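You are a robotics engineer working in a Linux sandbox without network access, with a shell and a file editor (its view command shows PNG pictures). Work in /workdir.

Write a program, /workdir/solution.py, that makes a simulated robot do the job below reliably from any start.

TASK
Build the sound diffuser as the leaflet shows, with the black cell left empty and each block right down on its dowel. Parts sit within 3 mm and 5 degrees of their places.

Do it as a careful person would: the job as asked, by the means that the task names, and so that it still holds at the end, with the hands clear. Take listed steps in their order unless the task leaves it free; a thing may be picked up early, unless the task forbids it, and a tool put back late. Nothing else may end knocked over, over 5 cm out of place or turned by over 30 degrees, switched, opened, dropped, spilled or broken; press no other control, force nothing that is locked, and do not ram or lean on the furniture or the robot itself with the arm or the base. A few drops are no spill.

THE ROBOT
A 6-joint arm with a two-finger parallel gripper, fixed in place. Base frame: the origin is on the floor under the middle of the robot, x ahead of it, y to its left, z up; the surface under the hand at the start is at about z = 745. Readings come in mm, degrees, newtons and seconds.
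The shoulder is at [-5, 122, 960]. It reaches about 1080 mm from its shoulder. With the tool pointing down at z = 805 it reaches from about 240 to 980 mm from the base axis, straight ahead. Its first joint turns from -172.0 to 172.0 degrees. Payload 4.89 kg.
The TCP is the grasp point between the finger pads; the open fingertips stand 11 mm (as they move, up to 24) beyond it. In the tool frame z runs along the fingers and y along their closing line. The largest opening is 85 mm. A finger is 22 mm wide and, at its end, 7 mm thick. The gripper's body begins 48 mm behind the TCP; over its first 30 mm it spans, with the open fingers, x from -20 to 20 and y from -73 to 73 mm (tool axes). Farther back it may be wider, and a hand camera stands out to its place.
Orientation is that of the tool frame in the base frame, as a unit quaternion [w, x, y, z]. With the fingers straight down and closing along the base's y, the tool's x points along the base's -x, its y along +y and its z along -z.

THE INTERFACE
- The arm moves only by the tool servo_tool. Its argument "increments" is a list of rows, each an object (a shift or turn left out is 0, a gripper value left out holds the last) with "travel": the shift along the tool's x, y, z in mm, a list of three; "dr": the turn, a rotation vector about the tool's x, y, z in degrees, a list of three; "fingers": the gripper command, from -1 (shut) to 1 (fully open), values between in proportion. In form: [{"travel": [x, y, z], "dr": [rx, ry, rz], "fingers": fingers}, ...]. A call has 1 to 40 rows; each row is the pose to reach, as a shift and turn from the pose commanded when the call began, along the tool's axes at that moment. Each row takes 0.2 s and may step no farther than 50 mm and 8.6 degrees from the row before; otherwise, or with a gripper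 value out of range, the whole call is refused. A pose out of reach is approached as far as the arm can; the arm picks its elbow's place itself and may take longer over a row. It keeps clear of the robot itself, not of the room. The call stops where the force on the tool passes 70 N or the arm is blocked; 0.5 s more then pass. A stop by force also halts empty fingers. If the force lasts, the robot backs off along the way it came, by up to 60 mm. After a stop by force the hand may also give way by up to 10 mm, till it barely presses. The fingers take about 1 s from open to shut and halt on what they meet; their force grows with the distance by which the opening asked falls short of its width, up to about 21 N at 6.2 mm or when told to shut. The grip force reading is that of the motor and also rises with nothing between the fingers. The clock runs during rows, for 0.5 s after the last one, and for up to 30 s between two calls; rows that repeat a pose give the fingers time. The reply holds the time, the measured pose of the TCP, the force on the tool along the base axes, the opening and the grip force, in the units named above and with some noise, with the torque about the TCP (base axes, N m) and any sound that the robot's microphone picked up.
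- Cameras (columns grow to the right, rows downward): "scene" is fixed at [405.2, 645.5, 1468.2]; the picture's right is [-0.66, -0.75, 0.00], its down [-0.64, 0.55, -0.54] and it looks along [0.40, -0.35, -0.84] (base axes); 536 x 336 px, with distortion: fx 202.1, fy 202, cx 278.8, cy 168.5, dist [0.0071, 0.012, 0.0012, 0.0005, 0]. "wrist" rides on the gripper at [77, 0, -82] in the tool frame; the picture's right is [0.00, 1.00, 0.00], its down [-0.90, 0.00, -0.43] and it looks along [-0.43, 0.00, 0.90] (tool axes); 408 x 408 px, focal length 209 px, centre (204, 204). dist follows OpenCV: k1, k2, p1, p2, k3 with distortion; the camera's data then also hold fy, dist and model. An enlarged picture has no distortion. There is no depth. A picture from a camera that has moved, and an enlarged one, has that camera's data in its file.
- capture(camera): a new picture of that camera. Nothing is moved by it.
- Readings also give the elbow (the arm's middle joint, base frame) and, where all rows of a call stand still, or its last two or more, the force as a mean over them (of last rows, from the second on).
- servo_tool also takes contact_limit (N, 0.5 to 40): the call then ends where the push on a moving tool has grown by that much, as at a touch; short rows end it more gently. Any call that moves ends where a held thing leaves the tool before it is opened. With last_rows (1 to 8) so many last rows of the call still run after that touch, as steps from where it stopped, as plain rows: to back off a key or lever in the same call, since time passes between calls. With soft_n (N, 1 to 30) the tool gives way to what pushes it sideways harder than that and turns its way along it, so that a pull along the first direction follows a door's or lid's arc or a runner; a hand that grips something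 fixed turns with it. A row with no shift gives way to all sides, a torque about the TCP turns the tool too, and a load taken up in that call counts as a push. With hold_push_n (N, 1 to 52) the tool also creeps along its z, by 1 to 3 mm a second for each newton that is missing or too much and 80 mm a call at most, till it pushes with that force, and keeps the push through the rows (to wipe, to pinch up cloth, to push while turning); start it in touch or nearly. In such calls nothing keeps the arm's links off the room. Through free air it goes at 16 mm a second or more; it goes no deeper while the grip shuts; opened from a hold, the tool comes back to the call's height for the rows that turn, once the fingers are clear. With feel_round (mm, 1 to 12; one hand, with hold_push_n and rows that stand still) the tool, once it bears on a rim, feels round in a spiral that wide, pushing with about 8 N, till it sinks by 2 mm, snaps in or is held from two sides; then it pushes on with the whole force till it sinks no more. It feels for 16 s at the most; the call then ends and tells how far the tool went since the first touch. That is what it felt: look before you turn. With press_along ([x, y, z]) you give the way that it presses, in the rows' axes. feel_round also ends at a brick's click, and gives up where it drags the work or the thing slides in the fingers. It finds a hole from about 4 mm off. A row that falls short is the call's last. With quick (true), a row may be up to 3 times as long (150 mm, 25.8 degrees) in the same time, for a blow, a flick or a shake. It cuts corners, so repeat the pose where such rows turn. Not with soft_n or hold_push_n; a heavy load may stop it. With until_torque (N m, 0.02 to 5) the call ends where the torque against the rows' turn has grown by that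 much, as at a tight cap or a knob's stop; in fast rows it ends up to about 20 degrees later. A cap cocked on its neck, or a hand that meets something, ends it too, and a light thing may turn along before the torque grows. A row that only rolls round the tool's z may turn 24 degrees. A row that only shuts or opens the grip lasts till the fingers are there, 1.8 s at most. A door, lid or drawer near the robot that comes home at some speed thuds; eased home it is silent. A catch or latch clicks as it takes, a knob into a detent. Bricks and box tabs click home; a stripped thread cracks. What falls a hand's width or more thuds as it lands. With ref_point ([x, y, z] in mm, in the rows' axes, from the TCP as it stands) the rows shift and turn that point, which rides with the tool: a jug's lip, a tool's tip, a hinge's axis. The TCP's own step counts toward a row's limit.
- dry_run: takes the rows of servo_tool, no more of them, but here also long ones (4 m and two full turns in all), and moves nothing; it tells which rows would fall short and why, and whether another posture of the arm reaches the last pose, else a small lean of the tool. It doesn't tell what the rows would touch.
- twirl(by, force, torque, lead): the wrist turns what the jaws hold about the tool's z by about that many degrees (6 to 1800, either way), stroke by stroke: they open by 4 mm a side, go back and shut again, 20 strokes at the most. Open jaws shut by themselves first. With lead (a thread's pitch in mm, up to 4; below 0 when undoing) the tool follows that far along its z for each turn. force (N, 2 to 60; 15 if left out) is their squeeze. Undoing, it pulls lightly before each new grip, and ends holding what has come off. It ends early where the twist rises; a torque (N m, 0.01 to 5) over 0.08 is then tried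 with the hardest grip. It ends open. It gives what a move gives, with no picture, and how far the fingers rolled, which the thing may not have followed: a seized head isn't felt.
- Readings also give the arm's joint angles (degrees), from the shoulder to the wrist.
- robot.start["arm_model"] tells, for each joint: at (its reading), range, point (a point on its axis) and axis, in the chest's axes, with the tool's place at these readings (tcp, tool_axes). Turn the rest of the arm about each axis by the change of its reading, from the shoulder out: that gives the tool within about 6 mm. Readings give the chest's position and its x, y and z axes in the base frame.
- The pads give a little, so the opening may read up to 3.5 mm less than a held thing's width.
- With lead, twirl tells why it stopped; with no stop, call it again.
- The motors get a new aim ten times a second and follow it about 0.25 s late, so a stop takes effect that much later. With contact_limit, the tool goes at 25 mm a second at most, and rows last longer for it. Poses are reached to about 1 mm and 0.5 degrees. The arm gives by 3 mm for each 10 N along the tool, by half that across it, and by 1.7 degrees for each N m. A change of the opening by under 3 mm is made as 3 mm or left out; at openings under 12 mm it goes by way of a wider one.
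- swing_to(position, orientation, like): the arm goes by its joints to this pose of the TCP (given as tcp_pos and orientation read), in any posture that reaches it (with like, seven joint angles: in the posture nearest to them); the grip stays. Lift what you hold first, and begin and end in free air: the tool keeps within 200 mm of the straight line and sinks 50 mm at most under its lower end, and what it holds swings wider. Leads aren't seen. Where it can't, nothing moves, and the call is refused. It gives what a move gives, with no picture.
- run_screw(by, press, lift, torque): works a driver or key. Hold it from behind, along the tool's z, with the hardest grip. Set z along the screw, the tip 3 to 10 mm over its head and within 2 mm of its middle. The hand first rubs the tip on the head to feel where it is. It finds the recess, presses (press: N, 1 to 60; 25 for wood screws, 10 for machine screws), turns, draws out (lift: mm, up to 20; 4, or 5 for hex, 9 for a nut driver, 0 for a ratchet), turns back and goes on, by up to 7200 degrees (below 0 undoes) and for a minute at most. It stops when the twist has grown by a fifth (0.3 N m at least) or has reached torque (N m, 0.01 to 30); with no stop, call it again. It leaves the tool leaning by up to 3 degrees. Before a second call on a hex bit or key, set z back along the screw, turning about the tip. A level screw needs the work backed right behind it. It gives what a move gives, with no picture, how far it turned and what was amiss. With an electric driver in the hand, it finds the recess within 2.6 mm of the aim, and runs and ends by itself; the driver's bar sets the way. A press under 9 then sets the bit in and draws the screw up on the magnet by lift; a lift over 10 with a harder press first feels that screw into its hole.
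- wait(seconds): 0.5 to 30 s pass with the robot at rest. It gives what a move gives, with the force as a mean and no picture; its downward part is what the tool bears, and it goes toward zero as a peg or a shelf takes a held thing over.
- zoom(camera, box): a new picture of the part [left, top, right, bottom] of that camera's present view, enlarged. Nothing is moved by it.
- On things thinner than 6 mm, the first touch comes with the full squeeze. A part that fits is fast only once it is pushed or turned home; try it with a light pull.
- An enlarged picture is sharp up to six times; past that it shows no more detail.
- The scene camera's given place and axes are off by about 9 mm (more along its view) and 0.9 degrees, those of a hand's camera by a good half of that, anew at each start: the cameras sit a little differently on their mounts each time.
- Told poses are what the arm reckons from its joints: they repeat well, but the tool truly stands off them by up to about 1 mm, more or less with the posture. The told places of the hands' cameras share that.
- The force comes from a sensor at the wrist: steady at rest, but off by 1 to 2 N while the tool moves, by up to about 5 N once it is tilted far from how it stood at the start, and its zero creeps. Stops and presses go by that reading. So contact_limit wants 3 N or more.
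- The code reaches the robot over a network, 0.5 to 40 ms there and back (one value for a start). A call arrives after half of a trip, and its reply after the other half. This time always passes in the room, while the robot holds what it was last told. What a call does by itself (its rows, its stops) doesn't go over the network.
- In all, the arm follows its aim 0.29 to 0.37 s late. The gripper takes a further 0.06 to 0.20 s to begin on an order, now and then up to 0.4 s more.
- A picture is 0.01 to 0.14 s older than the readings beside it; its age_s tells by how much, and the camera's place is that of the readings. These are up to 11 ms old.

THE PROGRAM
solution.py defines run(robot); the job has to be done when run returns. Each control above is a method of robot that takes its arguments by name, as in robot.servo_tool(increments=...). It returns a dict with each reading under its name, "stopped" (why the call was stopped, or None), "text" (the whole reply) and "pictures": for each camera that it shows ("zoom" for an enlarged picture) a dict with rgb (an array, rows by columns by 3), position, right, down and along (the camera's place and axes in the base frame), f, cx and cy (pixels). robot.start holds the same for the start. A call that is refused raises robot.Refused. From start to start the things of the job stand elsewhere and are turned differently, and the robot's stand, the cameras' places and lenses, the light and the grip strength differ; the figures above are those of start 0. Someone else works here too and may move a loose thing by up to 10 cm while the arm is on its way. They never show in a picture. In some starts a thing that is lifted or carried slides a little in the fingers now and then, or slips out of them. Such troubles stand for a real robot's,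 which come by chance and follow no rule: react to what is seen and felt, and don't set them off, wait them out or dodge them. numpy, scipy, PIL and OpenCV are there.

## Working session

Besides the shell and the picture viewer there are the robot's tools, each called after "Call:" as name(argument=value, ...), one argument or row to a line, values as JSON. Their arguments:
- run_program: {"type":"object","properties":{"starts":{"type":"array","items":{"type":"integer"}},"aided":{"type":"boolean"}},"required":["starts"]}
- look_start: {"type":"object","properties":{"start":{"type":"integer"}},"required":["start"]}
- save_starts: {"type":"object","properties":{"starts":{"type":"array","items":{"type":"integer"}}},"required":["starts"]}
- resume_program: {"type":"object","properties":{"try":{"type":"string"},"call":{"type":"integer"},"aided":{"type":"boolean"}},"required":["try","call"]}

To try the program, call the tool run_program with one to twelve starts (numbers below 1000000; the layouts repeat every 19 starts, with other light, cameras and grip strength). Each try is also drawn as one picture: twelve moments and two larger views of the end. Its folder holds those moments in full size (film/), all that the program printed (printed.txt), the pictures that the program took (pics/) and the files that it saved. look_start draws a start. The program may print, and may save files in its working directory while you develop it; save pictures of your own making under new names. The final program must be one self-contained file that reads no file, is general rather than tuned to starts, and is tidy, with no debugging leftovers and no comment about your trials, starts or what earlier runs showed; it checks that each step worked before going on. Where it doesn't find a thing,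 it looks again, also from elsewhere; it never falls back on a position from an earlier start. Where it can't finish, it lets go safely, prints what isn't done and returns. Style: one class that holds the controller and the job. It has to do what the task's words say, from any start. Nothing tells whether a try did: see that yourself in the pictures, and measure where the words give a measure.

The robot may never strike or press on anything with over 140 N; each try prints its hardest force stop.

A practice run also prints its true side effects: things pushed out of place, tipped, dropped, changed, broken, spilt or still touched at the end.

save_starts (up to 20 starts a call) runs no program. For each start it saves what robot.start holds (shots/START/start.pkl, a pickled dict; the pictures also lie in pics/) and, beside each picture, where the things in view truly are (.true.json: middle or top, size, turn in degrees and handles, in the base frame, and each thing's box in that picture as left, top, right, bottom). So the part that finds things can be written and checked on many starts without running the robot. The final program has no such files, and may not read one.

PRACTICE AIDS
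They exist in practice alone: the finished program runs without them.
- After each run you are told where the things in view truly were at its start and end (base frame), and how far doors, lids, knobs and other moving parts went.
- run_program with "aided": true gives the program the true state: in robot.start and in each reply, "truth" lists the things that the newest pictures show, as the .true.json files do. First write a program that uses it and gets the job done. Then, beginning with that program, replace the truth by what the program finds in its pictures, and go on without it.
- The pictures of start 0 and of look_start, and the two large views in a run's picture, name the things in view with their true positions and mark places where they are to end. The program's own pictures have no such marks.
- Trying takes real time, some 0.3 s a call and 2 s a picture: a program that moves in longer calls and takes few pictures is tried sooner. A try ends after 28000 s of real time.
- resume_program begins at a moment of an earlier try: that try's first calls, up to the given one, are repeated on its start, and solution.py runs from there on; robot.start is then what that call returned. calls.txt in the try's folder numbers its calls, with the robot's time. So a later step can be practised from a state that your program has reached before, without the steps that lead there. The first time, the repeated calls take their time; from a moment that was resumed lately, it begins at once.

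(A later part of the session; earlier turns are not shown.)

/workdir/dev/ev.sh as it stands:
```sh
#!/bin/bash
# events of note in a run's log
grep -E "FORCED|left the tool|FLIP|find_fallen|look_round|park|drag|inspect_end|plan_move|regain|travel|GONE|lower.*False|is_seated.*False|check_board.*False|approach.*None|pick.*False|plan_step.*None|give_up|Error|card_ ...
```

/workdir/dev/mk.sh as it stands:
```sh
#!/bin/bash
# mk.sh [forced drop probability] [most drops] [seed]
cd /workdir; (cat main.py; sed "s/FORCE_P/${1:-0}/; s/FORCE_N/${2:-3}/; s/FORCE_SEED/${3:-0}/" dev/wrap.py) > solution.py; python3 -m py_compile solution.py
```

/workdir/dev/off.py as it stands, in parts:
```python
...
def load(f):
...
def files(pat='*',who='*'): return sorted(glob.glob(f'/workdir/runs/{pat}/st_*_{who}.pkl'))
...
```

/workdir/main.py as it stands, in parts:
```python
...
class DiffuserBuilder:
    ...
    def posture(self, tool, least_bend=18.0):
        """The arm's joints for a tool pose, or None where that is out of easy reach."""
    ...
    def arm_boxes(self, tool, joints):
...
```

Call:
run_program(
  starts=[5],
  aided=true,
)

```text
start 5: the program ran to its end; ended at 282 s after 120 calls; force stops 0; side effects: none; picture: runs/016_start5/film.png
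truly, at the start (base frame, mm): diffuser board middle [758.0, -118.0, 759.0], turned -166.0 degrees; short diffuser block middle [860.0, -274.0, 760.0], turned 66.0 degrees; short diffuser block middle [845.0, 61.0, 760.0], turned 102.0 degrees; medium diffuser block middle [703.0, -279.0, 771.0], turned 75.0 degrees; short diffuser block middle [717.0, 56.0, 760.0], turned 90.0 degrees; long diffuser block middle [635.0, -271.0, 782.0], turned 91.0 degrees; short diffuser block middle [634.0, 54.0, 760.0], turned 91.0 degrees; long diffuser block middle [848.0, -353.0, 782.0], turned 119.0 degrees; medium diffuser block middle [1005.0, 85.0, 771.0], turned 6.0 degrees; medium diffuser block middle [771.0, -313.0, 771.0], turned 91.0 degrees; longest diffuser block middle [755.0, 120.0, 793.0], turned 72.0 degrees; medium diffuser block middle [700.0, -376.0, 771.0], turned 90.0 degrees; longest diffuser block middle [666.0, 151.0, 793.0], turned -55.0 degrees; long diffuser block middle [891.0, -441.0, 782.0], turned 120.0 degrees; long diffuser block middle [738.0, 205.0, 782.0], turned -138.0 degrees; longest diffuser block middle [596.0, -375.0, 793.0], turned -78.0 degrees
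truly, at the end (base frame, mm): diffuser board middle [758.0, -118.0, 759.0], turned -166.0 degrees; short diffuser block middle [802.0, -255.0, 760.0], turned 71.0 degrees; short diffuser block middle [845.0, 61.0, 760.0], turned 102.0 degrees; medium diffuser block middle [703.0, -279.0, 771.0], turned 75.0 degrees; short diffuser block middle [717.0, 56.0, 760.0], turned 90.0 degrees; long diffuser block middle [635.0, -271.0, 782.0], turned 91.0 degrees; short diffuser block middle [634.0, 54.0, 760.0], turned 91.0 degrees; long diffuser block middle [848.0, -353.0, 782.0], turned 119.0 degrees; medium diffuser block middle [1005.0, 85.0, 771.0], turned 6.0 degrees; medium diffuser block middle [771.0, -313.0, 771.0], turned 91.0 degrees; longest diffuser block middle [755.0, 120.0, 793.0], turned 72.0 degrees; medium diffuser block middle [666.0, -423.0, 765.0], turned 37.0 degrees; longest diffuser block middle [666.0, 151.0, 793.0], turned -55.0 degrees; long diffuser block middle [751.0, -449.0, 765.0], turned -33.0 degrees; long diffuser block middle [738.0, 205.0, 782.0], turned -138.0 degrees; longest diffuser block middle [596.0, -375.0, 793.0], turned -78.0 degrees
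Not done: test.
```

```bash
cd /workdir/dev; grep -E "PLAN|drag|stop:|TRUTH|GONE|NEW|find_fallen|look_round|memory|park|no way|survey" ../runs/016_start5/log.txt | sed -E 's/ +/ /g; s/stopped in row/row/; s/the force on the tool changed by as much as was asked.*lies on the r/touch/' | cut -c1-230
```

```text
[ 29 50.4] survey () -> None leaflet (573.0,55.8,744.8 yaw 86.2 tilt 0.0) VmHWM:187 VmRSS:126 RssAnon:70 spots 64 missing []
[ 29 50.4] PLAN drag drag[k0 at (858.3,-273.4,759.8 yaw 65.8 tilt 0.0) tool (858.3,-273.4,773.3 yaw 71.1 tilt 180.0) open 60.0 way [-56.77 19.43 0. ]]
[ 34 67.7] drag (drag[k0 at (858.3,-273.4,759.8 yaw 65.8 tilt 0.0) tool (858.3,-273.4,773.3 yaw 71.1 tilt 180.0) open 60.0 way [-56.77 19.43 0. ]]) -> None cpu 0.0
[ 37 72.0] TRUTH new short diffuser block [ 802. -255. 760.] yaw 71.0 tilt 0
[ 43 83.6] look_round ([ 801.9 -254. 775.4],240) -> None missing [] placed 0 cpu 3.4
[ 53 115.1] TRUTH new medium diffuser block [ 715. -458. 792.] yaw 119.0 tilt 90
[ 54 118.1] stop: row 10: touch [700.5, -468.4, 772.9] F [-1.1, -2.2, 1.7] gap 40.0 
[ 56 120.9] park (lie) -> None cpu 0.7
[ 58 124.0] TRUTH new medium diffuser block [ 716. -458. 765.] yaw 35.0 tilt 90
[ 64 135.5] look_round ([ 715.93 -456.99 764.79],240) -> None missing [] placed 0 cpu 3.0
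[ 64 135.5] PLAN drag drag[k1 at (715.5,-457.0,764.8 yaw -80.0 tilt 90.0) tool (715.5,-457.0,783.3 yaw 85.1 tilt 180.0) open 85.0 way [-49.23 34.3 0. ]]
[ 70 156.5] drag (drag[k1 at (715.5,-457.0,764.8 yaw -80.0 tilt 90.0) tool (715.5,-457.0,783.3 yaw 85.1 tilt 180.0) open 85.0 way [-49.23 34.3 0. ]]) -> None cpu 0.0
[ 73 161.1] TRUTH new medium diffuser block [ 666. -423. 765.] yaw 37.0 tilt 90
[ 79 172.6] find_fallen (4 views,1,[ 666.4 -422.7 764.79]) -> (666.0,-422.6,764.2 yaw 123.4 tilt 90.0) FOUND true medium d=[ 0.02 -0.37 0.8 ] dyaw=3.6 tilt=90 [seen 0.97 col 1.00 edg 0.97 spill 0.00] cpu 3.1
[ 82 186.6] look_round ([ 666.4 -422.7 785.5],240) -> None missing [] placed 0 cpu 5.9
[ 92 215.2] TRUTH new long diffuser block [ 803. -478. 792.] yaw -53.0 tilt 90
[ 93 218.4] stop: row 10: touch [781.7, -494.7, 774.8] F [-1.0, -1.5, 0.7] gap 40.0 
[ 95 221.1] park (lie) -> None cpu 0.6
[ 97 225.0] TRUTH new long diffuser block [ 803. -478. 765.] yaw -53.0 tilt 90
[103 236.8] look_round ([ 803.4 -476.89 764.82],240) -> None missing [] placed 0 cpu 2.8
[103 236.8] PLAN drag drag[k2 at (802.9,-478.1,764.8 yaw 109.9 tilt 90.0) tool (802.9,-478.1,783.3 yaw 57.3 tilt 180.0) open 60.0 way [-50.46 32.46 0. ]]
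[108 253.7] drag (drag[k2 at (802.9,-478.1,764.8 yaw 109.9 tilt 90.0) tool (802.9,-478.1,783.3 yaw 57.3 tilt 180.0) open 60.0 way [-50.46 32.46 0. ]]) -> None cpu 0.0
[111 257.9] TRUTH new long diffuser block [ 751. -449. 765.] yaw -33.0 tilt 90
[117 269.6] find_fallen (4 views,2,[ 752.4 -445.7 764.79]) -> (750.9,-448.5,764.4 yaw 146.3 tilt 90.8) FOUND true long d=[ 0.05 -0.47 0.61] dyaw=0.7 tilt=90 [seen 1.00 col 0.99 edg 0.85 spill 0.00] cpu 3.4
[120 282.3] look_round ([ 752.4 -445.7 785.6],240) -> None missing [] placed 0 cpu 6.5
[120 282.3] memory VmHWM:187 VmRSS:148 RssAnon:91
```

```bash
cd /workdir; dev/mk.sh; tail -3 solution.py
```

```text
    try: _run(_Robot(robot))
    except Exception: _log(_tb.format_exc()); raise
    finally: _log('memory', _rss())
```

Call:
run_program(
  starts=[110,111,112,113,114,115,116,117,118],
  aided=true,
)

```text
start 110: the program ran to its end; ended at 511 s after 265 calls; force stops 0; side effects: none; picture: runs/017_start110/film.png
truly, at the start (base frame, mm): diffuser board middle [260.0, 629.0, 759.0], turned 176.0 degrees; short diffuser block middle [410.0, 732.0, 760.0], turned 42.0 degrees; short diffuser block middle [215.0, 862.0, 760.0], turned 179.0 degrees; medium diffuser block middle [417.0, 657.0, 771.0], turned -178.0 degrees; short diffuser block middle [119.0, 737.0, 760.0], turned -93.0 degrees; long diffuser block middle [405.0, 573.0, 782.0], turned -26.0 degrees; short diffuser block middle [103.0, 596.0, 760.0], turned 151.0 degrees; long diffuser block middle [447.0, 839.0, 782.0], turned 157.0 degrees; medium diffuser block middle [138.0, 857.0, 771.0], turned -170.0 degrees; medium diffuser block middle [495.0, 757.0, 771.0], turned -147.0 degrees; longest diffuser block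 middle [17.0, 690.0, 793.0], turned -163.0 degrees; medium diffuser block middle [497.0, 566.0, 771.0], turned -139.0 degrees; longest diffuser block middle [28.0, 617.0, 793.0], turned -64.0 degrees; long diffuser block middle [610.0, 778.0, 782.0], turned 156.0 degrees; long diffuser block middle [1.0, 851.0, 782.0], turned 8.0 degrees; longest diffuser block middle [585.0, 684.0, 793.0], turned 61.0 degrees
truly, at the end (base frame, mm): diffuser board middle [261.0, 628.0, 759.0], turned 176.0 degrees; short diffuser block middle [286.0, 689.0, 775.0], turned -5.0 degrees; short diffuser block middle [283.0, 647.0, 775.0], turned 175.0 degrees; medium diffuser block middle [239.0, 609.0, 786.0], turned -94.0 degrees; short diffuser block middle [318.0, 563.0, 775.0], turned -94.0 degrees; long diffuser block middle [324.0, 644.0, 797.0], turned -4.0 degrees; short diffuser block middle [236.0, 568.0, 775.0], turned 86.0 degrees; long diffuser block middle [204.0, 695.0, 797.0], turned 86.0 degrees; medium diffuser block middle [198.0, 612.0, 786.0], turned -94.0 degrees; medium diffuser block middle [195.0, 571.0, 786.0], turned -94.0 degrees; longest diffuser block middle [321.0, 604.0, 808.0], turned 176.0 degrees; medium diffuser block middle [245.0, 691.0, 786.0], turned -94.0 degrees; longest diffuser block middle [242.0, 651.0, 808.0], turned -94.0 degrees; long diffuser block middle [201.0, 653.0, 797.0], turned 176.0 degrees; long diffuser block middle [276.0, 566.0, 797.0], turned -4.0 degrees; longest diffuser block middle [280.0, 607.0, 808.0], turned -4.0 degrees
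The diffuser is built.

start 111: the program ran to its end; ended at 640 s after 324 calls; force stops 0; side effects: none; picture: runs/017_start111/film.png
truly, at the start (base frame, mm): diffuser board middle [603.0, 414.0, 759.0], turned 134.0 degrees; short diffuser block middle [722.0, 582.0, 760.0], turned -85.0 degrees; short diffuser block middle [650.0, 562.0, 760.0], turned 139.0 degrees; medium diffuser block middle [780.0, 359.0, 771.0], turned 121.0 degrees; short diffuser block middle [590.0, 601.0, 760.0], turned 117.0 degrees; long diffuser block middle [676.0, 271.0, 782.0], turned 161.0 degrees; short diffuser block middle [435.0, 450.0, 760.0], turned 134.0 degrees; long diffuser block middle [860.0, 345.0, 782.0], turned 123.0 degrees; medium diffuser block middle [652.0, 694.0, 771.0], turned 100.0 degrees; medium diffuser block middle [730.0, 314.0, 771.0], turned 148.0 degrees; longest diffuser block middle [439.0, 586.0, 793.0], turned 164.0 degrees; medium diffuser block middle [690.0, 181.0, 771.0], turned 141.0 degrees; longest diffuser block middle [368.0, 547.0, 793.0], turned 44.0 degrees; long diffuser block middle [913.0, 219.0, 782.0], turned 53.0 degrees; long diffuser block middle [489.0, 804.0, 782.0], turned 9.0 degrees; longest diffuser block middle [774.0, 166.0, 793.0], turned 130.0 degrees
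truly, at the end (base frame, mm): diffuser board middle [604.0, 414.0, 759.0], turned 134.0 degrees; short diffuser block middle [602.0, 327.0, 775.0], turned -46.0 degrees; short diffuser block middle [545.0, 386.0, 775.0], turned 134.0 degrees; medium diffuser block middle [546.0, 444.0, 786.0], turned 44.0 degrees; short diffuser block middle [632.0, 413.0, 775.0], turned 134.0 degrees; long diffuser block middle [605.0, 501.0, 797.0], turned 134.0 degrees; short diffuser block middle [662.0, 442.0, 775.0], turned 44.0 degrees; long diffuser block middle [661.0, 384.0, 797.0], turned 134.0 degrees; medium diffuser block middle [633.0, 472.0, 786.0], turned 134.0 degrees; medium diffuser block middle [516.0, 415.0, 786.0], turned -136.0 degrees; longest diffuser block middle [605.0, 443.0, 808.0], turned 134.0 degrees; medium diffuser block middle [574.0, 414.0, 786.0], turned -136.0 degrees; longest diffuser block middle [631.0, 356.0, 808.0], turned 44.0 degrees; long diffuser block middle [574.0, 356.0, 797.0], turned 44.0 degrees; long diffuser block middle [576.0, 472.0, 797.0], turned 44.0 degrees; longest diffuser block middle [604.0, 385.0, 808.0], turned 44.0 degrees
The diffuser is built.

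start 112: the program ran to its end; ended at 530 s after 268 calls; force stops 0; side effects: none; picture: runs/017_start112/film.png
truly, at the start (base frame, mm): diffuser board middle [716.0, 275.0, 759.0], turned -102.0 degrees; short diffuser block middle [523.0, 364.0, 760.0], turned 97.0 degrees; short diffuser block middle [532.0, 148.0, 760.0], turned 103.0 degrees; medium diffuser block middle [711.0, 437.0, 771.0], turned -91.0 degrees; short diffuser block middle [672.0, 120.0, 760.0], turned -70.0 degrees; long diffuser block middle [785.0, 434.0, 782.0], turned -84.0 degrees; short diffuser block middle [740.0, 91.0, 760.0], turned -115.0 degrees; long diffuser block middle [578.0, 452.0, 782.0], turned -90.0 degrees; medium diffuser block middle [561.0, -23.0, 771.0], turned 64.0 degrees; medium diffuser block middle [654.0, 526.0, 771.0], turned -120.0 degrees; longest diffuser block middle [712.0, 13.0, 793.0], turned -67.0 degrees; medium diffuser block middle [785.0, 502.0, 771.0], turned -90.0 degrees; longest diffuser block middle [809.0, 47.0, 793.0], turned -93.0 degrees; long diffuser block middle [506.0, 526.0, 782.0], turned -89.0 degrees; long diffuser block middle [693.0, -104.0, 782.0], turned 95.0 degrees; longest diffuser block middle [762.0, 607.0, 793.0], turned 19.0 degrees
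truly, at the end (base frame, mm): diffuser board middle [716.0, 274.0, 759.0], turned -102.0 degrees; short diffuser block middle [772.0, 241.0, 775.0], turned 78.0 degrees; short diffuser block middle [700.0, 298.0, 775.0], turned 78.0 degrees; medium diffuser block middle [764.0, 201.0, 786.0], turned -12.0 degrees; short diffuser block middle [660.0, 307.0, 775.0], turned -102.0 degrees; long diffuser block middle [781.0, 281.0, 797.0], turned -102.0 degrees; short diffuser block middle [790.0, 322.0, 775.0], turned -102.0 degrees; long diffuser block middle [684.0, 218.0, 797.0], turned -12.0 degrees; medium diffuser block middle [652.0, 267.0, 786.0], turned 78.0 degrees; medium diffuser block middle [732.0, 250.0, 786.0], turned 168.0 degrees; longest diffuser block middle [741.0, 290.0, 808.0], turned -12.0 degrees; medium diffuser block middle [724.0, 210.0, 786.0], turned -12.0 degrees; longest diffuser block middle [692.0, 259.0, 808.0], turned -102.0 degrees; long diffuser block middle [644.0, 227.0, 797.0], turned -102.0 degrees; long diffuser block middle [709.0, 339.0, 797.0], turned 78.0 degrees; longest diffuser block middle [749.0, 330.0, 808.0], turned -102.0 degrees
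The diffuser is built.

start 113: the program ran to its end; ended at 508 s after 255 calls; force stops 0; side effects: none; picture: runs/017_start113/film.png
truly, at the start (base frame, mm): diffuser board middle [655.0, 251.0, 759.0], turned -180.0 degrees; short diffuser block middle [416.0, 372.0, 760.0], turned 178.0 degrees; short diffuser block middle [511.0, 168.0, 760.0], turned -112.0 degrees; medium diffuser block middle [664.0, 415.0, 771.0], turned -113.0 degrees; short diffuser block middle [665.0, 115.0, 760.0], turned -90.0 degrees; long diffuser block middle [733.0, 402.0, 782.0], turned -72.0 degrees; short diffuser block middle [772.0, 91.0, 760.0], turned -71.0 degrees; long diffuser block middle [552.0, 456.0, 782.0], turned -85.0 degrees; medium diffuser block middle [457.0, 49.0, 771.0], turned 8.0 degrees; medium diffuser block middle [621.0, 507.0, 771.0], turned -59.0 degrees; longest diffuser block middle [596.0, 52.0, 793.0], turned -63.0 degrees; medium diffuser block middle [764.0, 547.0, 771.0], turned 135.0 degrees; longest diffuser block middle [683.0, 47.0, 793.0], turned -107.0 degrees; long diffuser block middle [601.0, 636.0, 782.0], turned 13.0 degrees; long diffuser block middle [692.0, -20.0, 782.0], turned 74.0 degrees; longest diffuser block middle [668.0, 622.0, 793.0], turned 0.0 degrees
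truly, at the end (base frame, mm): diffuser board middle [655.0, 251.0, 759.0], turned -180.0 degrees; short diffuser block middle [635.0, 190.0, 775.0], turned 90.0 degrees; short diffuser block middle [676.0, 313.0, 775.0], turned -180.0 degrees; medium diffuser block middle [594.0, 231.0, 786.0], turned -180.0 degrees; short diffuser block middle [676.0, 272.0, 775.0], turned -90.0 degrees; long diffuser block middle [716.0, 272.0, 797.0], turned -90.0 degrees; short diffuser block middle [717.0, 190.0, 775.0], turned -90.0 degrees; long diffuser block middle [593.0, 312.0, 797.0], turned -90.0 degrees; medium diffuser block middle [593.0, 190.0, 786.0], turned 0.0 degrees; medium diffuser block middle [634.0, 231.0, 786.0], turned 0.0 degrees; longest diffuser block middle [717.0, 231.0, 808.0], turned 0.0 degrees; medium diffuser block middle [634.0, 313.0, 786.0], turned -180.0 degrees; longest diffuser block middle [676.0, 231.0, 808.0], turned -179.0 degrees; long diffuser block middle [593.0, 271.0, 797.0], turned 90.0 degrees; long diffuser block middle [676.0, 190.0, 797.0], turned 90.0 degrees; longest diffuser block middle [634.0, 272.0, 808.0], turned -90.0 degrees
The diffuser is built.

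start 114: the program ran to its end; ended at 533 s after 262 calls; force stops 0; side effects: none; picture: runs/017_start114/film.png
truly, at the start (base frame, mm): diffuser board middle [808.0, 323.0, 759.0], turned -98.0 degrees; short diffuser block middle [628.0, 333.0, 760.0], turned -103.0 degrees; short diffuser block middle [683.0, 143.0, 760.0], turned -95.0 degrees; medium diffuser block middle [732.0, 471.0, 771.0], turned -85.0 degrees; short diffuser block middle [779.0, 154.0, 760.0], turned -96.0 degrees; long diffuser block middle [885.0, 474.0, 782.0], turned -86.0 degrees; short diffuser block middle [869.0, 163.0, 760.0], turned -155.0 degrees; long diffuser block middle [612.0, 527.0, 782.0], turned -71.0 degrees; medium diffuser block middle [658.0, 77.0, 771.0], turned 25.0 degrees; medium diffuser block middle [728.0, 576.0, 771.0], turned -88.0 degrees; longest diffuser block middle [759.0, 40.0, 793.0], turned -125.0 degrees; medium diffuser block middle [857.0, 549.0, 771.0], turned -71.0 degrees; longest diffuser block middle [912.0, 76.0, 793.0], turned -104.0 degrees; long diffuser block middle [584.0, 619.0, 782.0], turned -32.0 degrees; long diffuser block middle [781.0, -42.0, 782.0], turned -84.0 degrees; longest diffuser block middle [753.0, 676.0, 793.0], turned -131.0 degrees
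truly, at the end (base frame, mm): diffuser board middle [809.0, 323.0, 759.0], turned -97.0 degrees; short diffuser block middle [791.0, 346.0, 775.0], turned -98.0 degrees; short diffuser block middle [877.0, 376.0, 775.0], turned -98.0 degrees; medium diffuser block middle [821.0, 259.0, 786.0], turned -8.0 degrees; short diffuser block middle [867.0, 295.0, 775.0], turned -98.0 degrees; long diffuser block middle [796.0, 387.0, 797.0], turned -97.0 degrees; short diffuser block middle [750.0, 351.0, 775.0], turned -98.0 degrees; long diffuser block middle [872.0, 335.0, 797.0], turned -98.0 degrees; medium diffuser block middle [826.0, 299.0, 786.0], turned 82.0 degrees; medium diffuser block middle [862.0, 254.0, 786.0], turned -98.0 degrees; longest diffuser block middle [832.0, 340.0, 808.0], turned -8.0 degrees; medium diffuser block middle [745.0, 310.0, 786.0], turned -8.0 degrees; longest diffuser block middle [786.0, 305.0, 808.0], turned 173.0 degrees; long diffuser block middle [780.0, 264.0, 797.0], turned -98.0 degrees; long diffuser block middle [740.0, 269.0, 797.0], turned -98.0 degrees; longest diffuser block middle [837.0, 381.0, 808.0], turned -97.0 degrees
The diffuser is built.

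start 115: the program ran to its end; ended at 515 s after 265 calls; force stops 0; side effects: none; picture: runs/017_start115/film.png
truly, at the start (base frame, mm): diffuser board middle [571.0, 265.0, 759.0], turned 1.0 degrees; short diffuser block middle [553.0, 408.0, 760.0], turned 65.0 degrees; short diffuser block middle [577.0, 119.0, 760.0], turned -87.0 degrees; medium diffuser block middle [704.0, 424.0, 771.0], turned -73.0 degrees; short diffuser block middle [684.0, 100.0, 760.0], turned -90.0 degrees; long diffuser block middle [744.0, 361.0, 782.0], turned -93.0 degrees; short diffuser block middle [751.0, 121.0, 760.0], turned -104.0 degrees; long diffuser block middle [575.0, 497.0, 782.0], turned -107.0 degrees; medium diffuser block middle [522.0, 60.0, 771.0], turned 178.0 degrees; medium diffuser block middle [649.0, 522.0, 771.0], turned -102.0 degrees; longest diffuser block middle [668.0, -10.0, 793.0], turned -107.0 degrees; medium diffuser block middle [725.0, 514.0, 771.0], turned -81.0 degrees; longest diffuser block middle [626.0, 56.0, 793.0], turned -88.0 degrees; long diffuser block middle [554.0, 593.0, 782.0], turned -68.0 degrees; long diffuser block middle [573.0, -6.0, 782.0], turned 15.0 degrees; longest diffuser block middle [663.0, 613.0, 793.0], turned -59.0 degrees
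truly, at the end (base frame, mm): diffuser board middle [571.0, 265.0, 759.0], turned 1.0 degrees; short diffuser block middle [508.0, 324.0, 775.0], turned 92.0 degrees; short diffuser block middle [551.0, 203.0, 775.0], turned -88.0 degrees; medium diffuser block middle [632.0, 287.0, 786.0], turned 1.0 degrees; short diffuser block middle [551.0, 244.0, 775.0], turned -178.0 degrees; long diffuser block middle [510.0, 242.0, 797.0], turned -89.0 degrees; short diffuser block middle [589.0, 327.0, 775.0], turned -89.0 degrees; long diffuser block middle [633.0, 204.0, 797.0], turned -179.0 degrees; medium diffuser block middle [592.0, 203.0, 786.0], turned -88.0 degrees; medium diffuser block middle [631.0, 328.0, 786.0], turned -88.0 degrees; longest diffuser block middle [550.0, 284.0, 808.0], turned -179.0 degrees; medium diffuser block middle [590.0, 285.0, 786.0], turned 1.0 degrees; longest diffuser block middle [509.0, 284.0, 808.0], turned -88.0 degrees; long diffuser block middle [633.0, 246.0, 797.0], turned 1.0 degrees; long diffuser block middle [549.0, 325.0, 797.0], turned 2.0 degrees; longest diffuser block middle [591.0, 244.0, 808.0], turned -89.0 degrees
The diffuser is built.

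start 116: the program ran to its end; ended at 587 s after 290 calls; force stops 0; side effects: none; picture: runs/017_start116/film.png
truly, at the start (base frame, mm): diffuser board middle [759.0, 258.0, 759.0], turned -84.0 degrees; short diffuser block middle [490.0, 259.0, 760.0], turned -169.0 degrees; short diffuser block middle [613.0, 181.0, 760.0], turned -78.0 degrees; medium diffuser block middle [659.0, 409.0, 771.0], turned -115.0 degrees; short diffuser block middle [749.0, 115.0, 760.0], turned -83.0 degrees; long diffuser block middle [847.0, 419.0, 782.0], turned -68.0 degrees; short diffuser block middle [853.0, 117.0, 760.0], turned -90.0 degrees; long diffuser block middle [587.0, 461.0, 782.0], turned -119.0 degrees; medium diffuser block middle [591.0, 13.0, 771.0], turned -94.0 degrees; medium diffuser block middle [776.0, 404.0, 771.0], turned -16.0 degrees; longest diffuser block middle [719.0, 52.0, 793.0], turned -104.0 degrees; medium diffuser block middle [857.0, 511.0, 771.0], turned -101.0 degrees; longest diffuser block middle [839.0, 23.0, 793.0], turned -57.0 degrees; long diffuser block middle [711.0, 610.0, 782.0], turned 166.0 degrees; long diffuser block middle [563.0, 115.0, 782.0], turned 73.0 degrees; longest diffuser block middle [536.0, 634.0, 793.0], turned 179.0 degrees
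truly, at the end (base frame, mm): diffuser board middle [758.0, 258.0, 759.0], turned -84.0 degrees; short diffuser block middle [695.0, 271.0, 775.0], turned -174.0 degrees; short diffuser block middle [736.0, 275.0, 775.0], turned -84.0 degrees; medium diffuser block middle [781.0, 240.0, 786.0], turned 96.0 degrees; short diffuser block middle [822.0, 244.0, 775.0], turned 6.0 degrees; long diffuser block middle [703.0, 189.0, 797.0], turned 6.0 degrees; short diffuser block middle [813.0, 325.0, 775.0], turned -84.0 degrees; long diffuser block middle [817.0, 285.0, 797.0], turned -85.0 degrees; medium diffuser block middle [699.0, 230.0, 786.0], turned -84.0 degrees; medium diffuser block middle [786.0, 199.0, 786.0], turned -84.0 degrees; longest diffuser block middle [776.0, 280.0, 808.0], turned -174.0 degrees; medium diffuser block middle [826.0, 203.0, 786.0], turned 6.0 degrees; longest diffuser block middle [740.0, 235.0, 808.0], turned -84.0 degrees; long diffuser block middle [744.0, 194.0, 797.0], turned 96.0 degrees; long diffuser block middle [731.0, 316.0, 797.0], turned 96.0 degrees; longest diffuser block middle [771.0, 321.0, 808.0], turned 96.0 degrees
The diffuser is built.

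start 117: the program ran to its end; ended at 548 s after 275 calls; force stops 0; side effects: none; picture: runs/017_start117/film.png
truly, at the start (base frame, mm): diffuser board middle [740.0, 263.0, 759.0], turned 84.0 degrees; short diffuser block middle [692.0, 508.0, 760.0], turned -98.0 degrees; short diffuser block middle [552.0, 151.0, 760.0], turned -122.0 degrees; medium diffuser block middle [697.0, 420.0, 771.0], turned -59.0 degrees; short diffuser block middle [682.0, 97.0, 760.0], turned -98.0 degrees; long diffuser block middle [787.0, 426.0, 782.0], turned -114.0 degrees; short diffuser block middle [748.0, 76.0, 760.0], turned -110.0 degrees; long diffuser block middle [561.0, 364.0, 782.0], turned -85.0 degrees; medium diffuser block middle [445.0, 98.0, 771.0], turned 121.0 degrees; medium diffuser block middle [599.0, 493.0, 771.0], turned -105.0 degrees; longest diffuser block middle [679.0, 26.0, 793.0], turned 24.0 degrees; medium diffuser block middle [890.0, 493.0, 771.0], turned -119.0 degrees; longest diffuser block middle [827.0, 35.0, 793.0], turned -87.0 degrees; long diffuser block middle [582.0, 585.0, 782.0], turned -98.0 degrees; long diffuser block middle [556.0, -104.0, 782.0], turned 166.0 degrees; longest diffuser block middle [821.0, 637.0, 793.0], turned 162.0 degrees
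truly, at the end (base frame, mm): diffuser board middle [740.0, 263.0, 759.0], turned 84.0 degrees; short diffuser block middle [672.0, 209.0, 775.0], turned -97.0 degrees; short diffuser block middle [799.0, 236.0, 775.0], turned 173.0 degrees; medium diffuser block middle [803.0, 276.0, 786.0], turned -7.0 degrees; short diffuser block middle [758.0, 240.0, 775.0], turned 173.0 degrees; long diffuser block middle [677.0, 250.0, 797.0], turned -97.0 degrees; short diffuser block middle [681.0, 290.0, 775.0], turned -96.0 degrees; long diffuser block middle [809.0, 317.0, 797.0], turned -97.0 degrees; medium diffuser block middle [727.0, 326.0, 786.0], turned 173.0 degrees; medium diffuser block middle [722.0, 285.0, 786.0], turned 173.0 degrees; longest diffuser block middle [718.0, 245.0, 808.0], turned 83.0 degrees; medium diffuser block middle [686.0, 331.0, 786.0], turned -96.0 degrees; longest diffuser block middle [713.0, 204.0, 808.0], turned -96.0 degrees; long diffuser block middle [754.0, 199.0, 797.0], turned -97.0 degrees; long diffuser block middle [768.0, 322.0, 797.0], turned 84.0 degrees; longest diffuser block middle [763.0, 281.0, 808.0], turned -7.0 degrees
The diffuser is built.

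start 118: the program ran to its end; ended at 994 s after 431 calls; force stops 0; side effects: none; picture: runs/017_start118/film.png
truly, at the start (base frame, mm): diffuser board middle [659.0, 224.0, 759.0], turned -84.0 degrees; short diffuser block middle [583.0, 371.0, 760.0], turned -104.0 degrees; short diffuser block middle [509.0, 121.0, 760.0], turned -121.0 degrees; medium diffuser block middle [655.0, 382.0, 771.0], turned -88.0 degrees; short diffuser block middle [589.0, 70.0, 760.0], turned -90.0 degrees; long diffuser block middle [727.0, 384.0, 782.0], turned -87.0 degrees; short diffuser block middle [753.0, 50.0, 760.0], turned -89.0 degrees; long diffuser block middle [491.0, 378.0, 782.0], turned -100.0 degrees; medium diffuser block middle [469.0, 40.0, 771.0], turned 148.0 degrees; medium diffuser block middle [662.0, 449.0, 771.0], turned -105.0 degrees; longest diffuser block middle [602.0, -1.0, 793.0], turned 19.0 degrees; medium diffuser block middle [755.0, 470.0, 771.0], turned -86.0 degrees; longest diffuser block middle [829.0, 10.0, 793.0], turned -61.0 degrees; long diffuser block middle [552.0, 503.0, 782.0], turned -122.0 degrees; long diffuser block middle [676.0, -99.0, 782.0], turned -142.0 degrees; longest diffuser block middle [701.0, 529.0, 793.0], turned -7.0 degrees
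truly, at the end (base frame, mm): diffuser board middle [659.0, 224.0, 759.0], turned -84.0 degrees; short diffuser block middle [636.0, 242.0, 775.0], turned -84.0 degrees; medium diffuser block middle [686.0, 165.0, 786.0], turned -174.0 degrees; short diffuser block middle [713.0, 291.0, 775.0], turned -84.0 degrees; long diffuser block middle [790.0, 337.0, 765.0], turned -178.0 degrees; short diffuser block middle [596.0, 237.0, 775.0], turned -84.0 degrees; long diffuser block middle [645.0, 160.0, 797.0], turned 96.0 degrees; medium diffuser block middle [727.0, 170.0, 786.0], turned -84.0 degrees; medium diffuser block middle [682.0, 206.0, 786.0], turned -174.0 degrees; longest diffuser block middle [602.0, -1.0, 793.0], turned 19.0 degrees; medium diffuser block middle [600.0, 196.0, 786.0], turned -83.0 degrees; longest diffuser block middle [829.0, 10.0, 793.0], turned -61.0 degrees; long diffuser block middle [517.0, 451.0, 765.0], turned 49.0 degrees; long diffuser block middle [604.0, 155.0, 797.0], turned -84.0 degrees; longest diffuser block middle [701.0, 529.0, 793.0], turned -7.0 degrees; blue jack plug middle [544.0, 716.0, 751.0], turned -179.0 degrees
Not done: blocks still to be set: 2 long, 3 longest.
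```

```bash
cd /workdir/dev; python3 chk.py ../runs/017_start11[0-7]; ./ev.sh ../runs/017_start118 235 | sed -E 's/stopped in row/row/; s/; the commanded pose is now the measured one//' | head -60; tail -1 ../runs/017_start118/log.txt
```

```text
017_start110 right cells 15 of 15 worst xy 1.4 z 0.0 yaw 1 quarter 2
017_start111 right cells 15 of 15 worst xy 1.2 z 0.0 yaw 0 quarter 2
017_start112 right cells 15 of 15 worst xy 1.2 z 0.0 yaw 0 quarter 2
017_start113 right cells 15 of 15 worst xy 0.7 z 0.0 yaw 1 quarter 2
017_start114 right cells 15 of 15 worst xy 1.4 z 0.0 yaw 1 quarter 2
017_start115 right cells 15 of 15 worst xy 1.5 z 0.0 yaw 1 quarter 2
017_start116 right cells 15 of 15 worst xy 1.4 z 0.0 yaw 1 quarter 2
017_start117 right cells 15 of 15 worst xy 1.6 z 0.0 yaw 1 quarter 2
[ 27 48.9] measure_card -> None card_left -337.5 
[ 27 48.9] survey () -> None leaflet (834.2,187.4,746.2 yaw -82.5 tilt 0.0) VmHWM:187 VmRSS:125 RssAnon:69 spots 64 missing []
[152 290.4] stop: row 8: the held thing left the tool [726.4, 383.9, 910.2] F [0.4, 0.4, -0.8] gap 0.0 
[152 290.4] pick -> False 
[154 294.3] TRUTH new long diffuser block [790. 337. 765.] yaw -178.0 tilt 90
[160 305.7] find_fallen (4 views,2,[726.4 383.9 766.24]) -> (790.3,337.5,766.3 yaw 1.4 tilt 89.7) FOUND true long d=[-0.33 -0.47 -1.26] dyaw=0.6 tilt=90 [seen 1.00 col 0.98 edg 0.90 spill 0.00] cpu 3.4
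[162 314.8] inspect_end ({kind=2,pose=(790.3,337.5,766.3 yaw 1.4 tilt 89.7),doubt=0.50}) -> None 
[162 314.8] look_round ([726.4 383.9 910.2],240) -> None missing [] placed 8 cpu 7.1
[169 329.8] stop: row 7: the held thing left the tool [491.2, 378.6, 903.6] F [0.2, 0.0, -0.8] gap 0.0 
[169 329.8] pick -> False 
[171 333.3] TRUTH new long diffuser block [438. 366. 765.] yaw -103.0 tilt 90
[177 344.6] find_fallen (4 views,2,[491.2 378.6 766.24]) -> (438.4,367.1,765.9 yaw -172.1 tilt 89.8) FOUND true long d=[-0.41 -1.07 -0.87] dyaw=-20.9 tilt=90 [seen 1.00 col 0.99 edg 0.87 spill 0.00] cpu 3.3
[180 358.7] inspect_end ({kind=2,pose=(438.4,367.1,765.9 yaw -172.1 tilt 89.8),doubt=0.50}) -> None 
[180 358.7] look_round ([491.2 378.6 903.6],240) -> None missing [] placed 8 cpu 6.3
[187 373.2] stop: row 9: the held thing left the tool [551.5, 503.4, 926.4] F [-0.2, 0.3, 0.2] gap 21.6 
[187 373.2] pick -> False 
[189 375.3] TRUTH new long diffuser block [517. 451. 765.] yaw 49.0 tilt 90
[195 386.7] find_fallen (4 views,2,[551.5 503.4 766.24]) -> (515.9,451.5,766.2 yaw -89.1 tilt 90.3) FOUND true long d=[ 1.06 -0.54 -1.18] dyaw=-41.9 tilt=90 [seen 1.00 col 1.00 edg 0.85 spill 0.00] cpu 3.6
[197 397.4] find_hole (1 views,{kind=2,pose=(515.9,451.5,766.2 yaw -89.1 tilt 89.7),doubt=0.50}) -> True FLIP [-0.66 -0.75 0. ] 
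[197 397.4] inspect_end ({kind=2,pose=(515.9,451.5,766.2 yaw -89.1 tilt 89.7),doubt=0.50}) -> None 
[197 397.4] look_round ([551.5 503.4 926.4],240) -> None missing [] placed 8 cpu 6.2
[232 483.2] pick -> False 
[241 500.7] find_fallen (4 views,2,[516.28 450.2 766.24]) -> (517.0,451.5,765.6 yaw 138.6 tilt 89.7) FOUND true long d=[-0.01 -0.49 -0.56] dyaw=0.4 tilt=90 [seen 1.00 col 1.00 edg 0.83 spill 0.00] cpu 3.4
[243 510.9] find_hole (1 views,{kind=2,pose=(517.0,451.5,765.6 yaw 138.6 tilt 90.3),doubt=0.50}) -> True FLIP [-0.66 -0.75 -0. ] 
[243 510.9] inspect_end ({kind=2,pose=(517.0,451.5,765.6 yaw 138.6 tilt 90.3),doubt=0.50}) -> None 
[243 510.9] look_round ([516.28 450.2 766.24],240) -> None missing [] placed 10 cpu 5.7
[250 530.0] pick -> False 
[259 547.5] find_fallen (4 views,2,[516.53 450.33 766.24]) -> (516.8,451.7,765.7 yaw 159.5 tilt 89.6) FOUND true long d=[ 0.24 -0.72 -0.71] dyaw=-20.5 tilt=90 [seen 1.00 col 1.00 edg 0.85 spill 0.00] cpu 3.4
[261 557.6] find_hole (1 views,{kind=2,pose=(516.8,451.7,765.7 yaw 159.5 tilt 90.4),doubt=0.50}) -> True FLIP [-0.66 -0.75 -0.01] 
[261 557.6] inspect_end ({kind=2,pose=(516.8,451.7,765.7 yaw 159.5 tilt 90.4),doubt=0.50}) -> None 
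[261 557.6] look_round ([516.53 450.33 766.24],240) -> None missing [] placed 10 cpu 5.7
[268 576.8] pick -> False 
[277 594.3] find_fallen (4 views,2,[516.28 450.22 766.24]) -> (516.9,451.7,765.7 yaw 159.4 tilt 89.7) FOUND true long d=[ 0.11 -0.73 -0.66] dyaw=-20.4 tilt=90 [seen 1.00 col 1.00 edg 0.84 spill 0.00] cpu 3.4
[279 604.5] find_hole (1 views,{kind=2,pose=(516.9,451.7,765.7 yaw 159.4 tilt 90.3),doubt=0.50}) -> True FLIP [-0.66 -0.75 -0.01] 
[279 604.5] inspect_end ({kind=2,pose=(516.9,451.7,765.7 yaw 159.4 tilt 90.3),doubt=0.50}) -> None 
[279 604.5] look_round ([516.28 450.22 766.24],240) -> None missing [] placed 10 cpu 5.7
[286 623.6] pick -> False 
[295 641.1] find_fallen (4 views,2,[516.28 450.29 766.24]) -> (517.0,451.7,765.3 yaw -27.6 tilt 89.6) FOUND true long d=[-0.02 -0.73 -0.29] dyaw=-13.4 tilt=90 [seen 1.00 col 1.00 edg 0.85 spill 0.00] cpu 3.1
[297 650.7] find_hole (1 views,{kind=2,pose=(517.0,451.7,765.3 yaw -27.6 tilt 90.4),doubt=0.50}) -> True FLIP [-0.66 -0.75 -0.01] 
[297 650.7] inspect_end ({kind=2,pose=(517.0,451.7,765.3 yaw -27.6 tilt 90.4),doubt=0.50}) -> None 
[297 650.7] look_round ([516.28 450.29 766.24],240) -> None missing [] placed 10 cpu 5.3
[304 669.8] pick -> False 
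[313 687.3] find_fallen (4 views,2,[516.16 450.46 766.24]) -> (516.9,451.4,765.4 yaw -31.2 tilt 90.3) FOUND true long d=[ 0.07 -0.41 -0.36] dyaw=-9.8 tilt=90 [seen 1.00 col 1.00 edg 0.88 spill 0.00] cpu 3.0
[315 696.9] inspect_end ({kind=2,pose=(516.9,451.4,765.4 yaw -31.2 tilt 90.3),doubt=0.50}) -> None 
[315 696.9] look_round ([516.16 450.46 766.24],240) -> None missing [] placed 10 cpu 5.2
[322 716.0] pick -> False 
[331 733.5] find_fallen (4 views,2,[516.14 450.15 766.24]) -> (516.8,451.4,765.7 yaw -31.9 tilt 89.7) FOUND true long d=[ 0.15 -0.41 -0.72] dyaw=-9.1 tilt=90 [seen 1.00 col 1.00 edg 0.85 spill 0.00] cpu 2.8
[333 742.8] find_hole (1 views,{kind=2,pose=(516.8,451.4,765.7 yaw -31.9 tilt 90.3),doubt=0.50}) -> True FLIP [-0.66 -0.75 -0.01] 
[333 742.8] inspect_end ({kind=2,pose=(516.8,451.4,765.7 yaw -31.9 tilt 90.3),doubt=0.50}) -> None 
[333 742.8] look_round ([516.14 450.15 766.24],240) -> None missing [] placed 10 cpu 4.7
[340 761.8] pick -> False 
[349 779.3] find_fallen (4 views,2,[516.21 450.46 766.24]) -> (516.7,451.6,765.7 yaw -41.2 tilt 89.8) FOUND true long d=[ 0.27 -0.59 -0.74] dyaw=0.2 tilt=90 [seen 1.00 col 1.00 edg 0.86 spill 0.00] cpu 3.0
[351 788.8] find_hole (1 views,{kind=2,pose=(516.7,451.6,765.7 yaw -41.2 tilt 90.2),doubt=0.50}) -> True FLIP [-0.66 -0.75 -0. ] 
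[351 788.8] inspect_end ({kind=2,pose=(516.7,451.6,765.7 yaw -41.2 tilt 90.2),doubt=0.50}) -> None 
[351 788.8] look_round ([516.21 450.46 766.24],240) -> None missing [] placed 10 cpu 5.0
[358 807.7] pick -> False 
[367 825.2] find_fallen (4 views,2,[516.36 450.08 766.24]) -> (516.9,451.6,765.4 yaw 138.6 tilt 89.7) FOUND true long d=[ 0.13 -0.55 -0.39] dyaw=0.4 tilt=90 [seen 1.00 col 1.00 edg 0.87 spill 0.00] cpu 3.0
[369 834.7] find_hole (1 views,{kind=2,pose=(516.9,451.6,765.4 yaw 138.6 tilt 90.3),doubt=0.50}) -> True FLIP [-0.66 -0.75 -0.01] 
[369 834.7] inspect_end ({kind=2,pose=(516.9,451.6,765.4 yaw 138.6 tilt 90.3),doubt=0.50}) -> None 
[369 834.7] look_round ([516.36 450.08 766.24],240) -> None missing [] placed 10 cpu 5.0
[431  994.2] memory VmHWM:187 VmRSS:156 RssAnon:99
```

View /workdir/runs/017_start118/film.png

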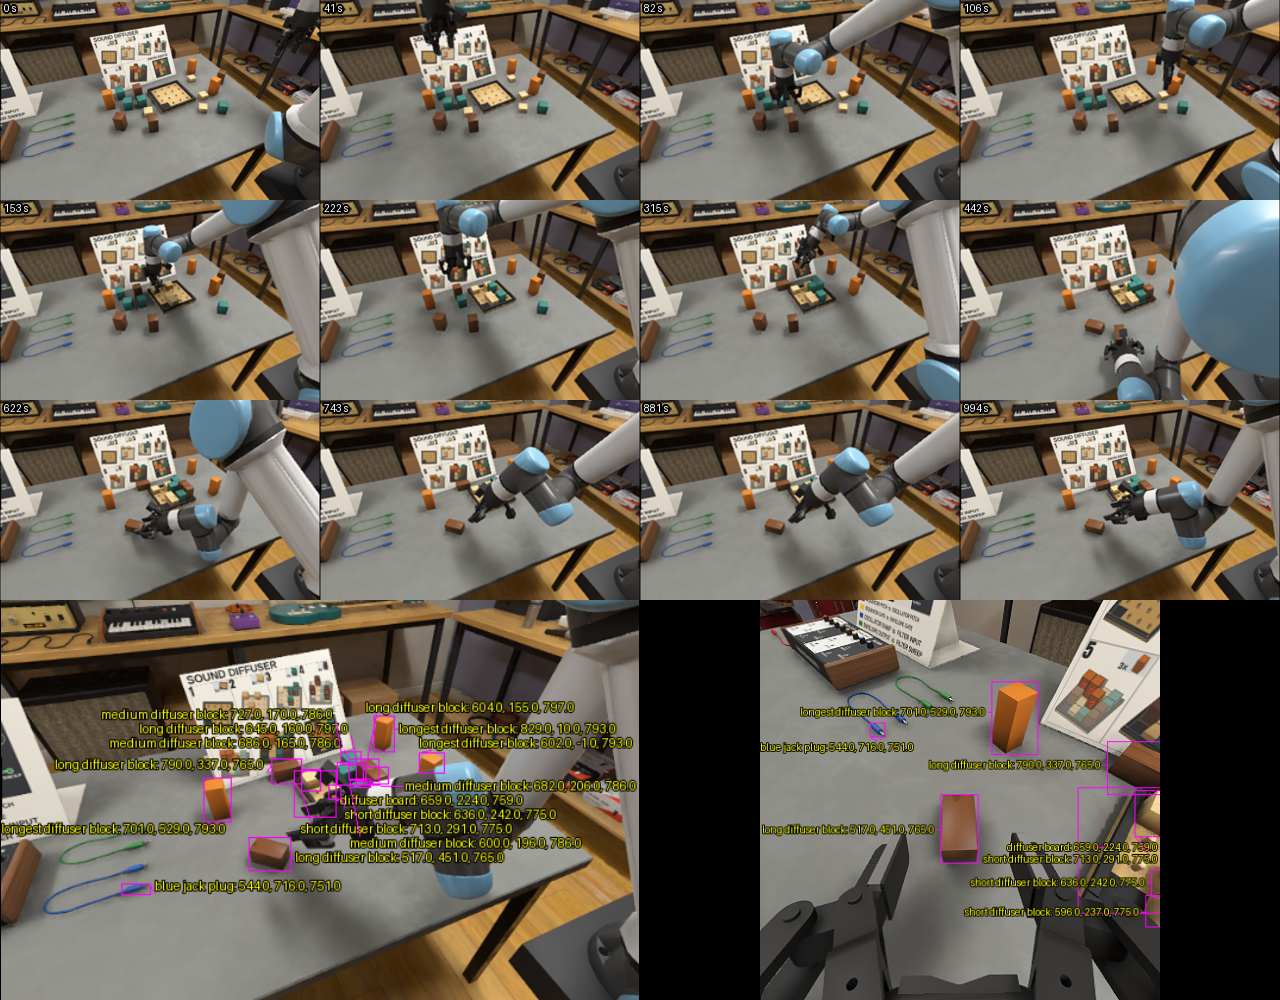

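```bash
cd /workdir/runs/017_start118; grep -E "^\[(2(2[0-9]|3[0-3]|4[4-9]|5[01])) " log.txt | sed -E 's/ +/ /g' | cut -c1-260; sed -n '226,234p' calls.txt; grep -E "^\[(20[0-9]) " log.txt | sed -E 's/ +/ /g' | cut -c1-220 | head -8; ls pics | grep -c png
```

```text
[221 455.2] TRUTH new long diffuser block [646. 160. 893.] yaw 96.0 tilt 1
[221 455.2] check_grip () -> True change [-0.64 0.05 1.81 0.24 0.08 -0.13] true long d=[-0.64 -1.11 -1.05] dyaw=-0.1 tilt=1 [seen 1.00 col 0.96 edg 0.96 spill 0.01] cpu 0.4
[222 455.2] check_board (1 views,0.50) -> True change [ 0.11 0.72 0.01 -0.08] share 1.00 cpu 0.0
[223 463.2] stop: stopped in row 34: the force on the tool changed by as much as was asked; the commanded pose now lies on the r [638.3, 160.4, 842.7] F [1.0, -2.2, 0.2] gap 40.0 
[223 463.2] lower ((645.5,161.4,798.3 yaw 6.2 tilt 0.0),80.00,arr) -> True cpu 0.0
[226 466.0] TRUTH new long diffuser block [645. 160. 797.] yaw 96.0 tilt 0
[226 466.0] is_seated ((1,0)) -> True true long d=[-0.52 -1.4 -1.3 ] dyaw=-0.2 tilt=0 [seen 0.38 col 1.00 edg 0.90 spill 0.00] off [-0.04 -0.38 -0.53 -0. 0. -0.94] cpu 0.2
[226 466.0] insert ((1,0)) -> None cpu 0.9
[226 466.0] plan_step ((1,3)) -> grasp[k2 for (1, 3) at (515.9,451.5,766.2 yaw -89.1 tilt 89.7) tool (496.1,428.8,772.6 yaw 49.4 tilt 120.3) lean 30 hold 30 open 60.0 cost 99] cpu 0.1
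[228 472.0] see_blocks (view) -> None n=5 (was 5) fresh 0 cpu 0.4
[230 476.9] see_blocks (view) -> None n=5 (was 5) fresh 1 cpu 0.4
[230 476.9] approach -> grasp[k2 for (1, 3) at (516.3,450.2,766.2 yaw -87.1 tilt 90.0) tool (496.5,427.3,772.5 yaw 49.1 tilt 120.0) lean 30 hold 30 open 60.0 cost 93] cpu 1.2
[231 481.7] stop: stopped in row 14: the arm was blocked (forearm on something outside); the commanded pose is now the measured [492.8, 423.3, 787.3] F [3.2, -2.4, -2.8] gap 60.0 
[232 483.2] pick -> False cpu 0.0
[246 518.7] see_blocks (view) -> None n=5 (was 5) fresh 0 cpu 0.4
[248 523.8] see_blocks (view) -> None n=5 (was 5) fresh 1 cpu 0.4
[248 523.8] approach -> grasp[k2 for (1, 3) at (516.5,450.3,766.2 yaw 139.2 tilt 90.0) tool (496.8,427.4,772.5 yaw 49.2 tilt 120.0) lean 30 hold 30 open 60.0 cost 133] cpu 1.1
[249 528.5] stop: stopped in row 14: the arm was blocked (forearm on something outside); the commanded pose is now the measured [493.7, 423.1, 787.8] F [2.8, -2.1, -2.2] gap 60.0 
[250 530.0] pick -> False cpu 0.0
226 466.0 s capture
227 472.0 s servo_tool
228 472.0 s capture
229 476.9 s servo_tool
230 476.9 s capture
231 481.7 s servo_tool
232 483.2 s servo_tool
233 485.0 s servo_tool
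234 489.3 s servo_tool
[201 405.3] see_blocks (view) -> None n=7 (was 7) fresh 1 cpu 0.6
[201 405.3] approach -> grasp[k2 for (0, 0) at (676.5,-98.3,783.2 yaw 38.3 tilt 0.0) tool (676.5,-98.3,810.7 yaw -141.7 tilt 180.0) lean 0 hold 32 open 60.0 cost -19] cpu 1.4
[204 414.0] pick -> True cpu 0.0
[206 418.3] TRUTH new long diffuser block [603. 156. 871.] yaw -84.0 tilt 0
[206 418.3] check_grip () -> True change [-0.43 0.43 0.38 0.01 0.17 0.09] true long d=[ 0.26 -0.46 -1.37] dyaw=0.0 tilt=0 [seen 1.00 col 0.92 edg 0.98 spill 0.01] cpu 0.4
[207 418.3] check_board (1 views,0.50) -> True change [0.98 0.57 0. 0.21] share 0.97 cpu 0.0
[208 425.4] stop: stopped in row 29: the force on the tool changed by as much as was asked; the commanded pose now lies on the r [605.1, 155.6, 825.2] F [0.9, -0.2, 1.2] gap 40.0 
[208 425.4] lower ((604.7,156.2,798.3 yaw 96.3 tilt 0.0),58.00,arr) -> True cpu 0.0
168
```

```bash
cd /workdir/dev; grep -l "was blocked" ../runs/0*/log.txt; grep -c "was blocked" ../runs/017_start118/log.txt; python3 - <<'E'
from off import *
b,pic,truth,d=load(files('017_start118','approach')[-1]); print(vars(b.arm))
b,pic,truth,d=load('/workdir/runs/017_start118/st_230_approach.pkl')
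for pos in ([492.8,423.3,787.3],[493.7,423.1,787.8],[496.5,427.3,772.5]):
    t=b.tool.copy(); t[:3,3]=pos; j=b.posture(t,0); fr,sz=b.arm_boxes(t,j)
    print(j.wrist,j.elbow,j.roll,'low',fr[:,2,3]-(abs(fr[:,2,:3])*sz[:,:3]).sum(1)-sz[:,3]-745)
# how low did the arm come in all logged states
lows=[]
for f in files('01[1-7]*'):
    d=pickle.load(open(f,'rb')); s=d['state']; b=object.__new__(M.DiffuserBuilder); vars(b).update(s); j=b.posture(b.tool,0)
    if j is None: continue
    fr,sz=b.arm_boxes(b.tool,j); lows.append(((fr[:,2,3]-(abs(fr[:,2,:3])*sz[:,:3]).sum(1)-sz[:,3]).min()-745,f[14:],j.wrist.round()))
for l in [l for l in sorted(lows,key=lambda l:l[0]) if '118' not in l[1] or 'st_21' in l[1]][:6]: print(l)
E
```

```text
../runs/009_start5/log.txt
../runs/017_start118/log.txt
12
{'base': array([ 59.8,   0. , 960. ]), 'aside': np.float64(137.98806), 'offset': np.float64(133.98726), 'upper': np.float64(424.9640914114755), 'fore': np.float64(392.00026426781466), 'wrist': np.float64(100.03709150940156), 'hand': np.float64(242.08462274592532)}
[355.17 121.67 825.07] [ 373.02  129.03 1216.59] 165.77319709176766 low [159.   411.59  32.07  36.07  15.09  75.71]
[355.84 121.46 825.58] [ 372.81  128.43 1217.15] 165.72565176480862 low [159.   412.15  32.58  36.58  15.61  76.21]
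[359.84 125.73 810.19] [ 382.35  135.16 1201.43] 165.97636468831348 low [159.   396.43  17.19  21.19   0.2   60.91]
(np.float64(21.99138660553001), '012_start7/st_054_check_grip.pkl', array([277.,  54., 832.]))
(np.float64(74.20437446340316), '017_start118/st_215_approach.pkl', array([223., 287., 874.]))
(np.float64(81.40658556014989), '013_start8/st_301_approach.pkl', array([ 439., -313.,  971.]))
(np.float64(83.98111388372445), '014_start104/st_263_approach.pkl', array([722., 262., 945.]))
(np.float64(84.65596929928745), '013_start7/st_129_check_grip.pkl', array([ 711.,  237., 1004.]))
(np.float64(85.09820475629147), '011_start10/st_242_approach.pkl', array([535.,  54., 970.]))
```

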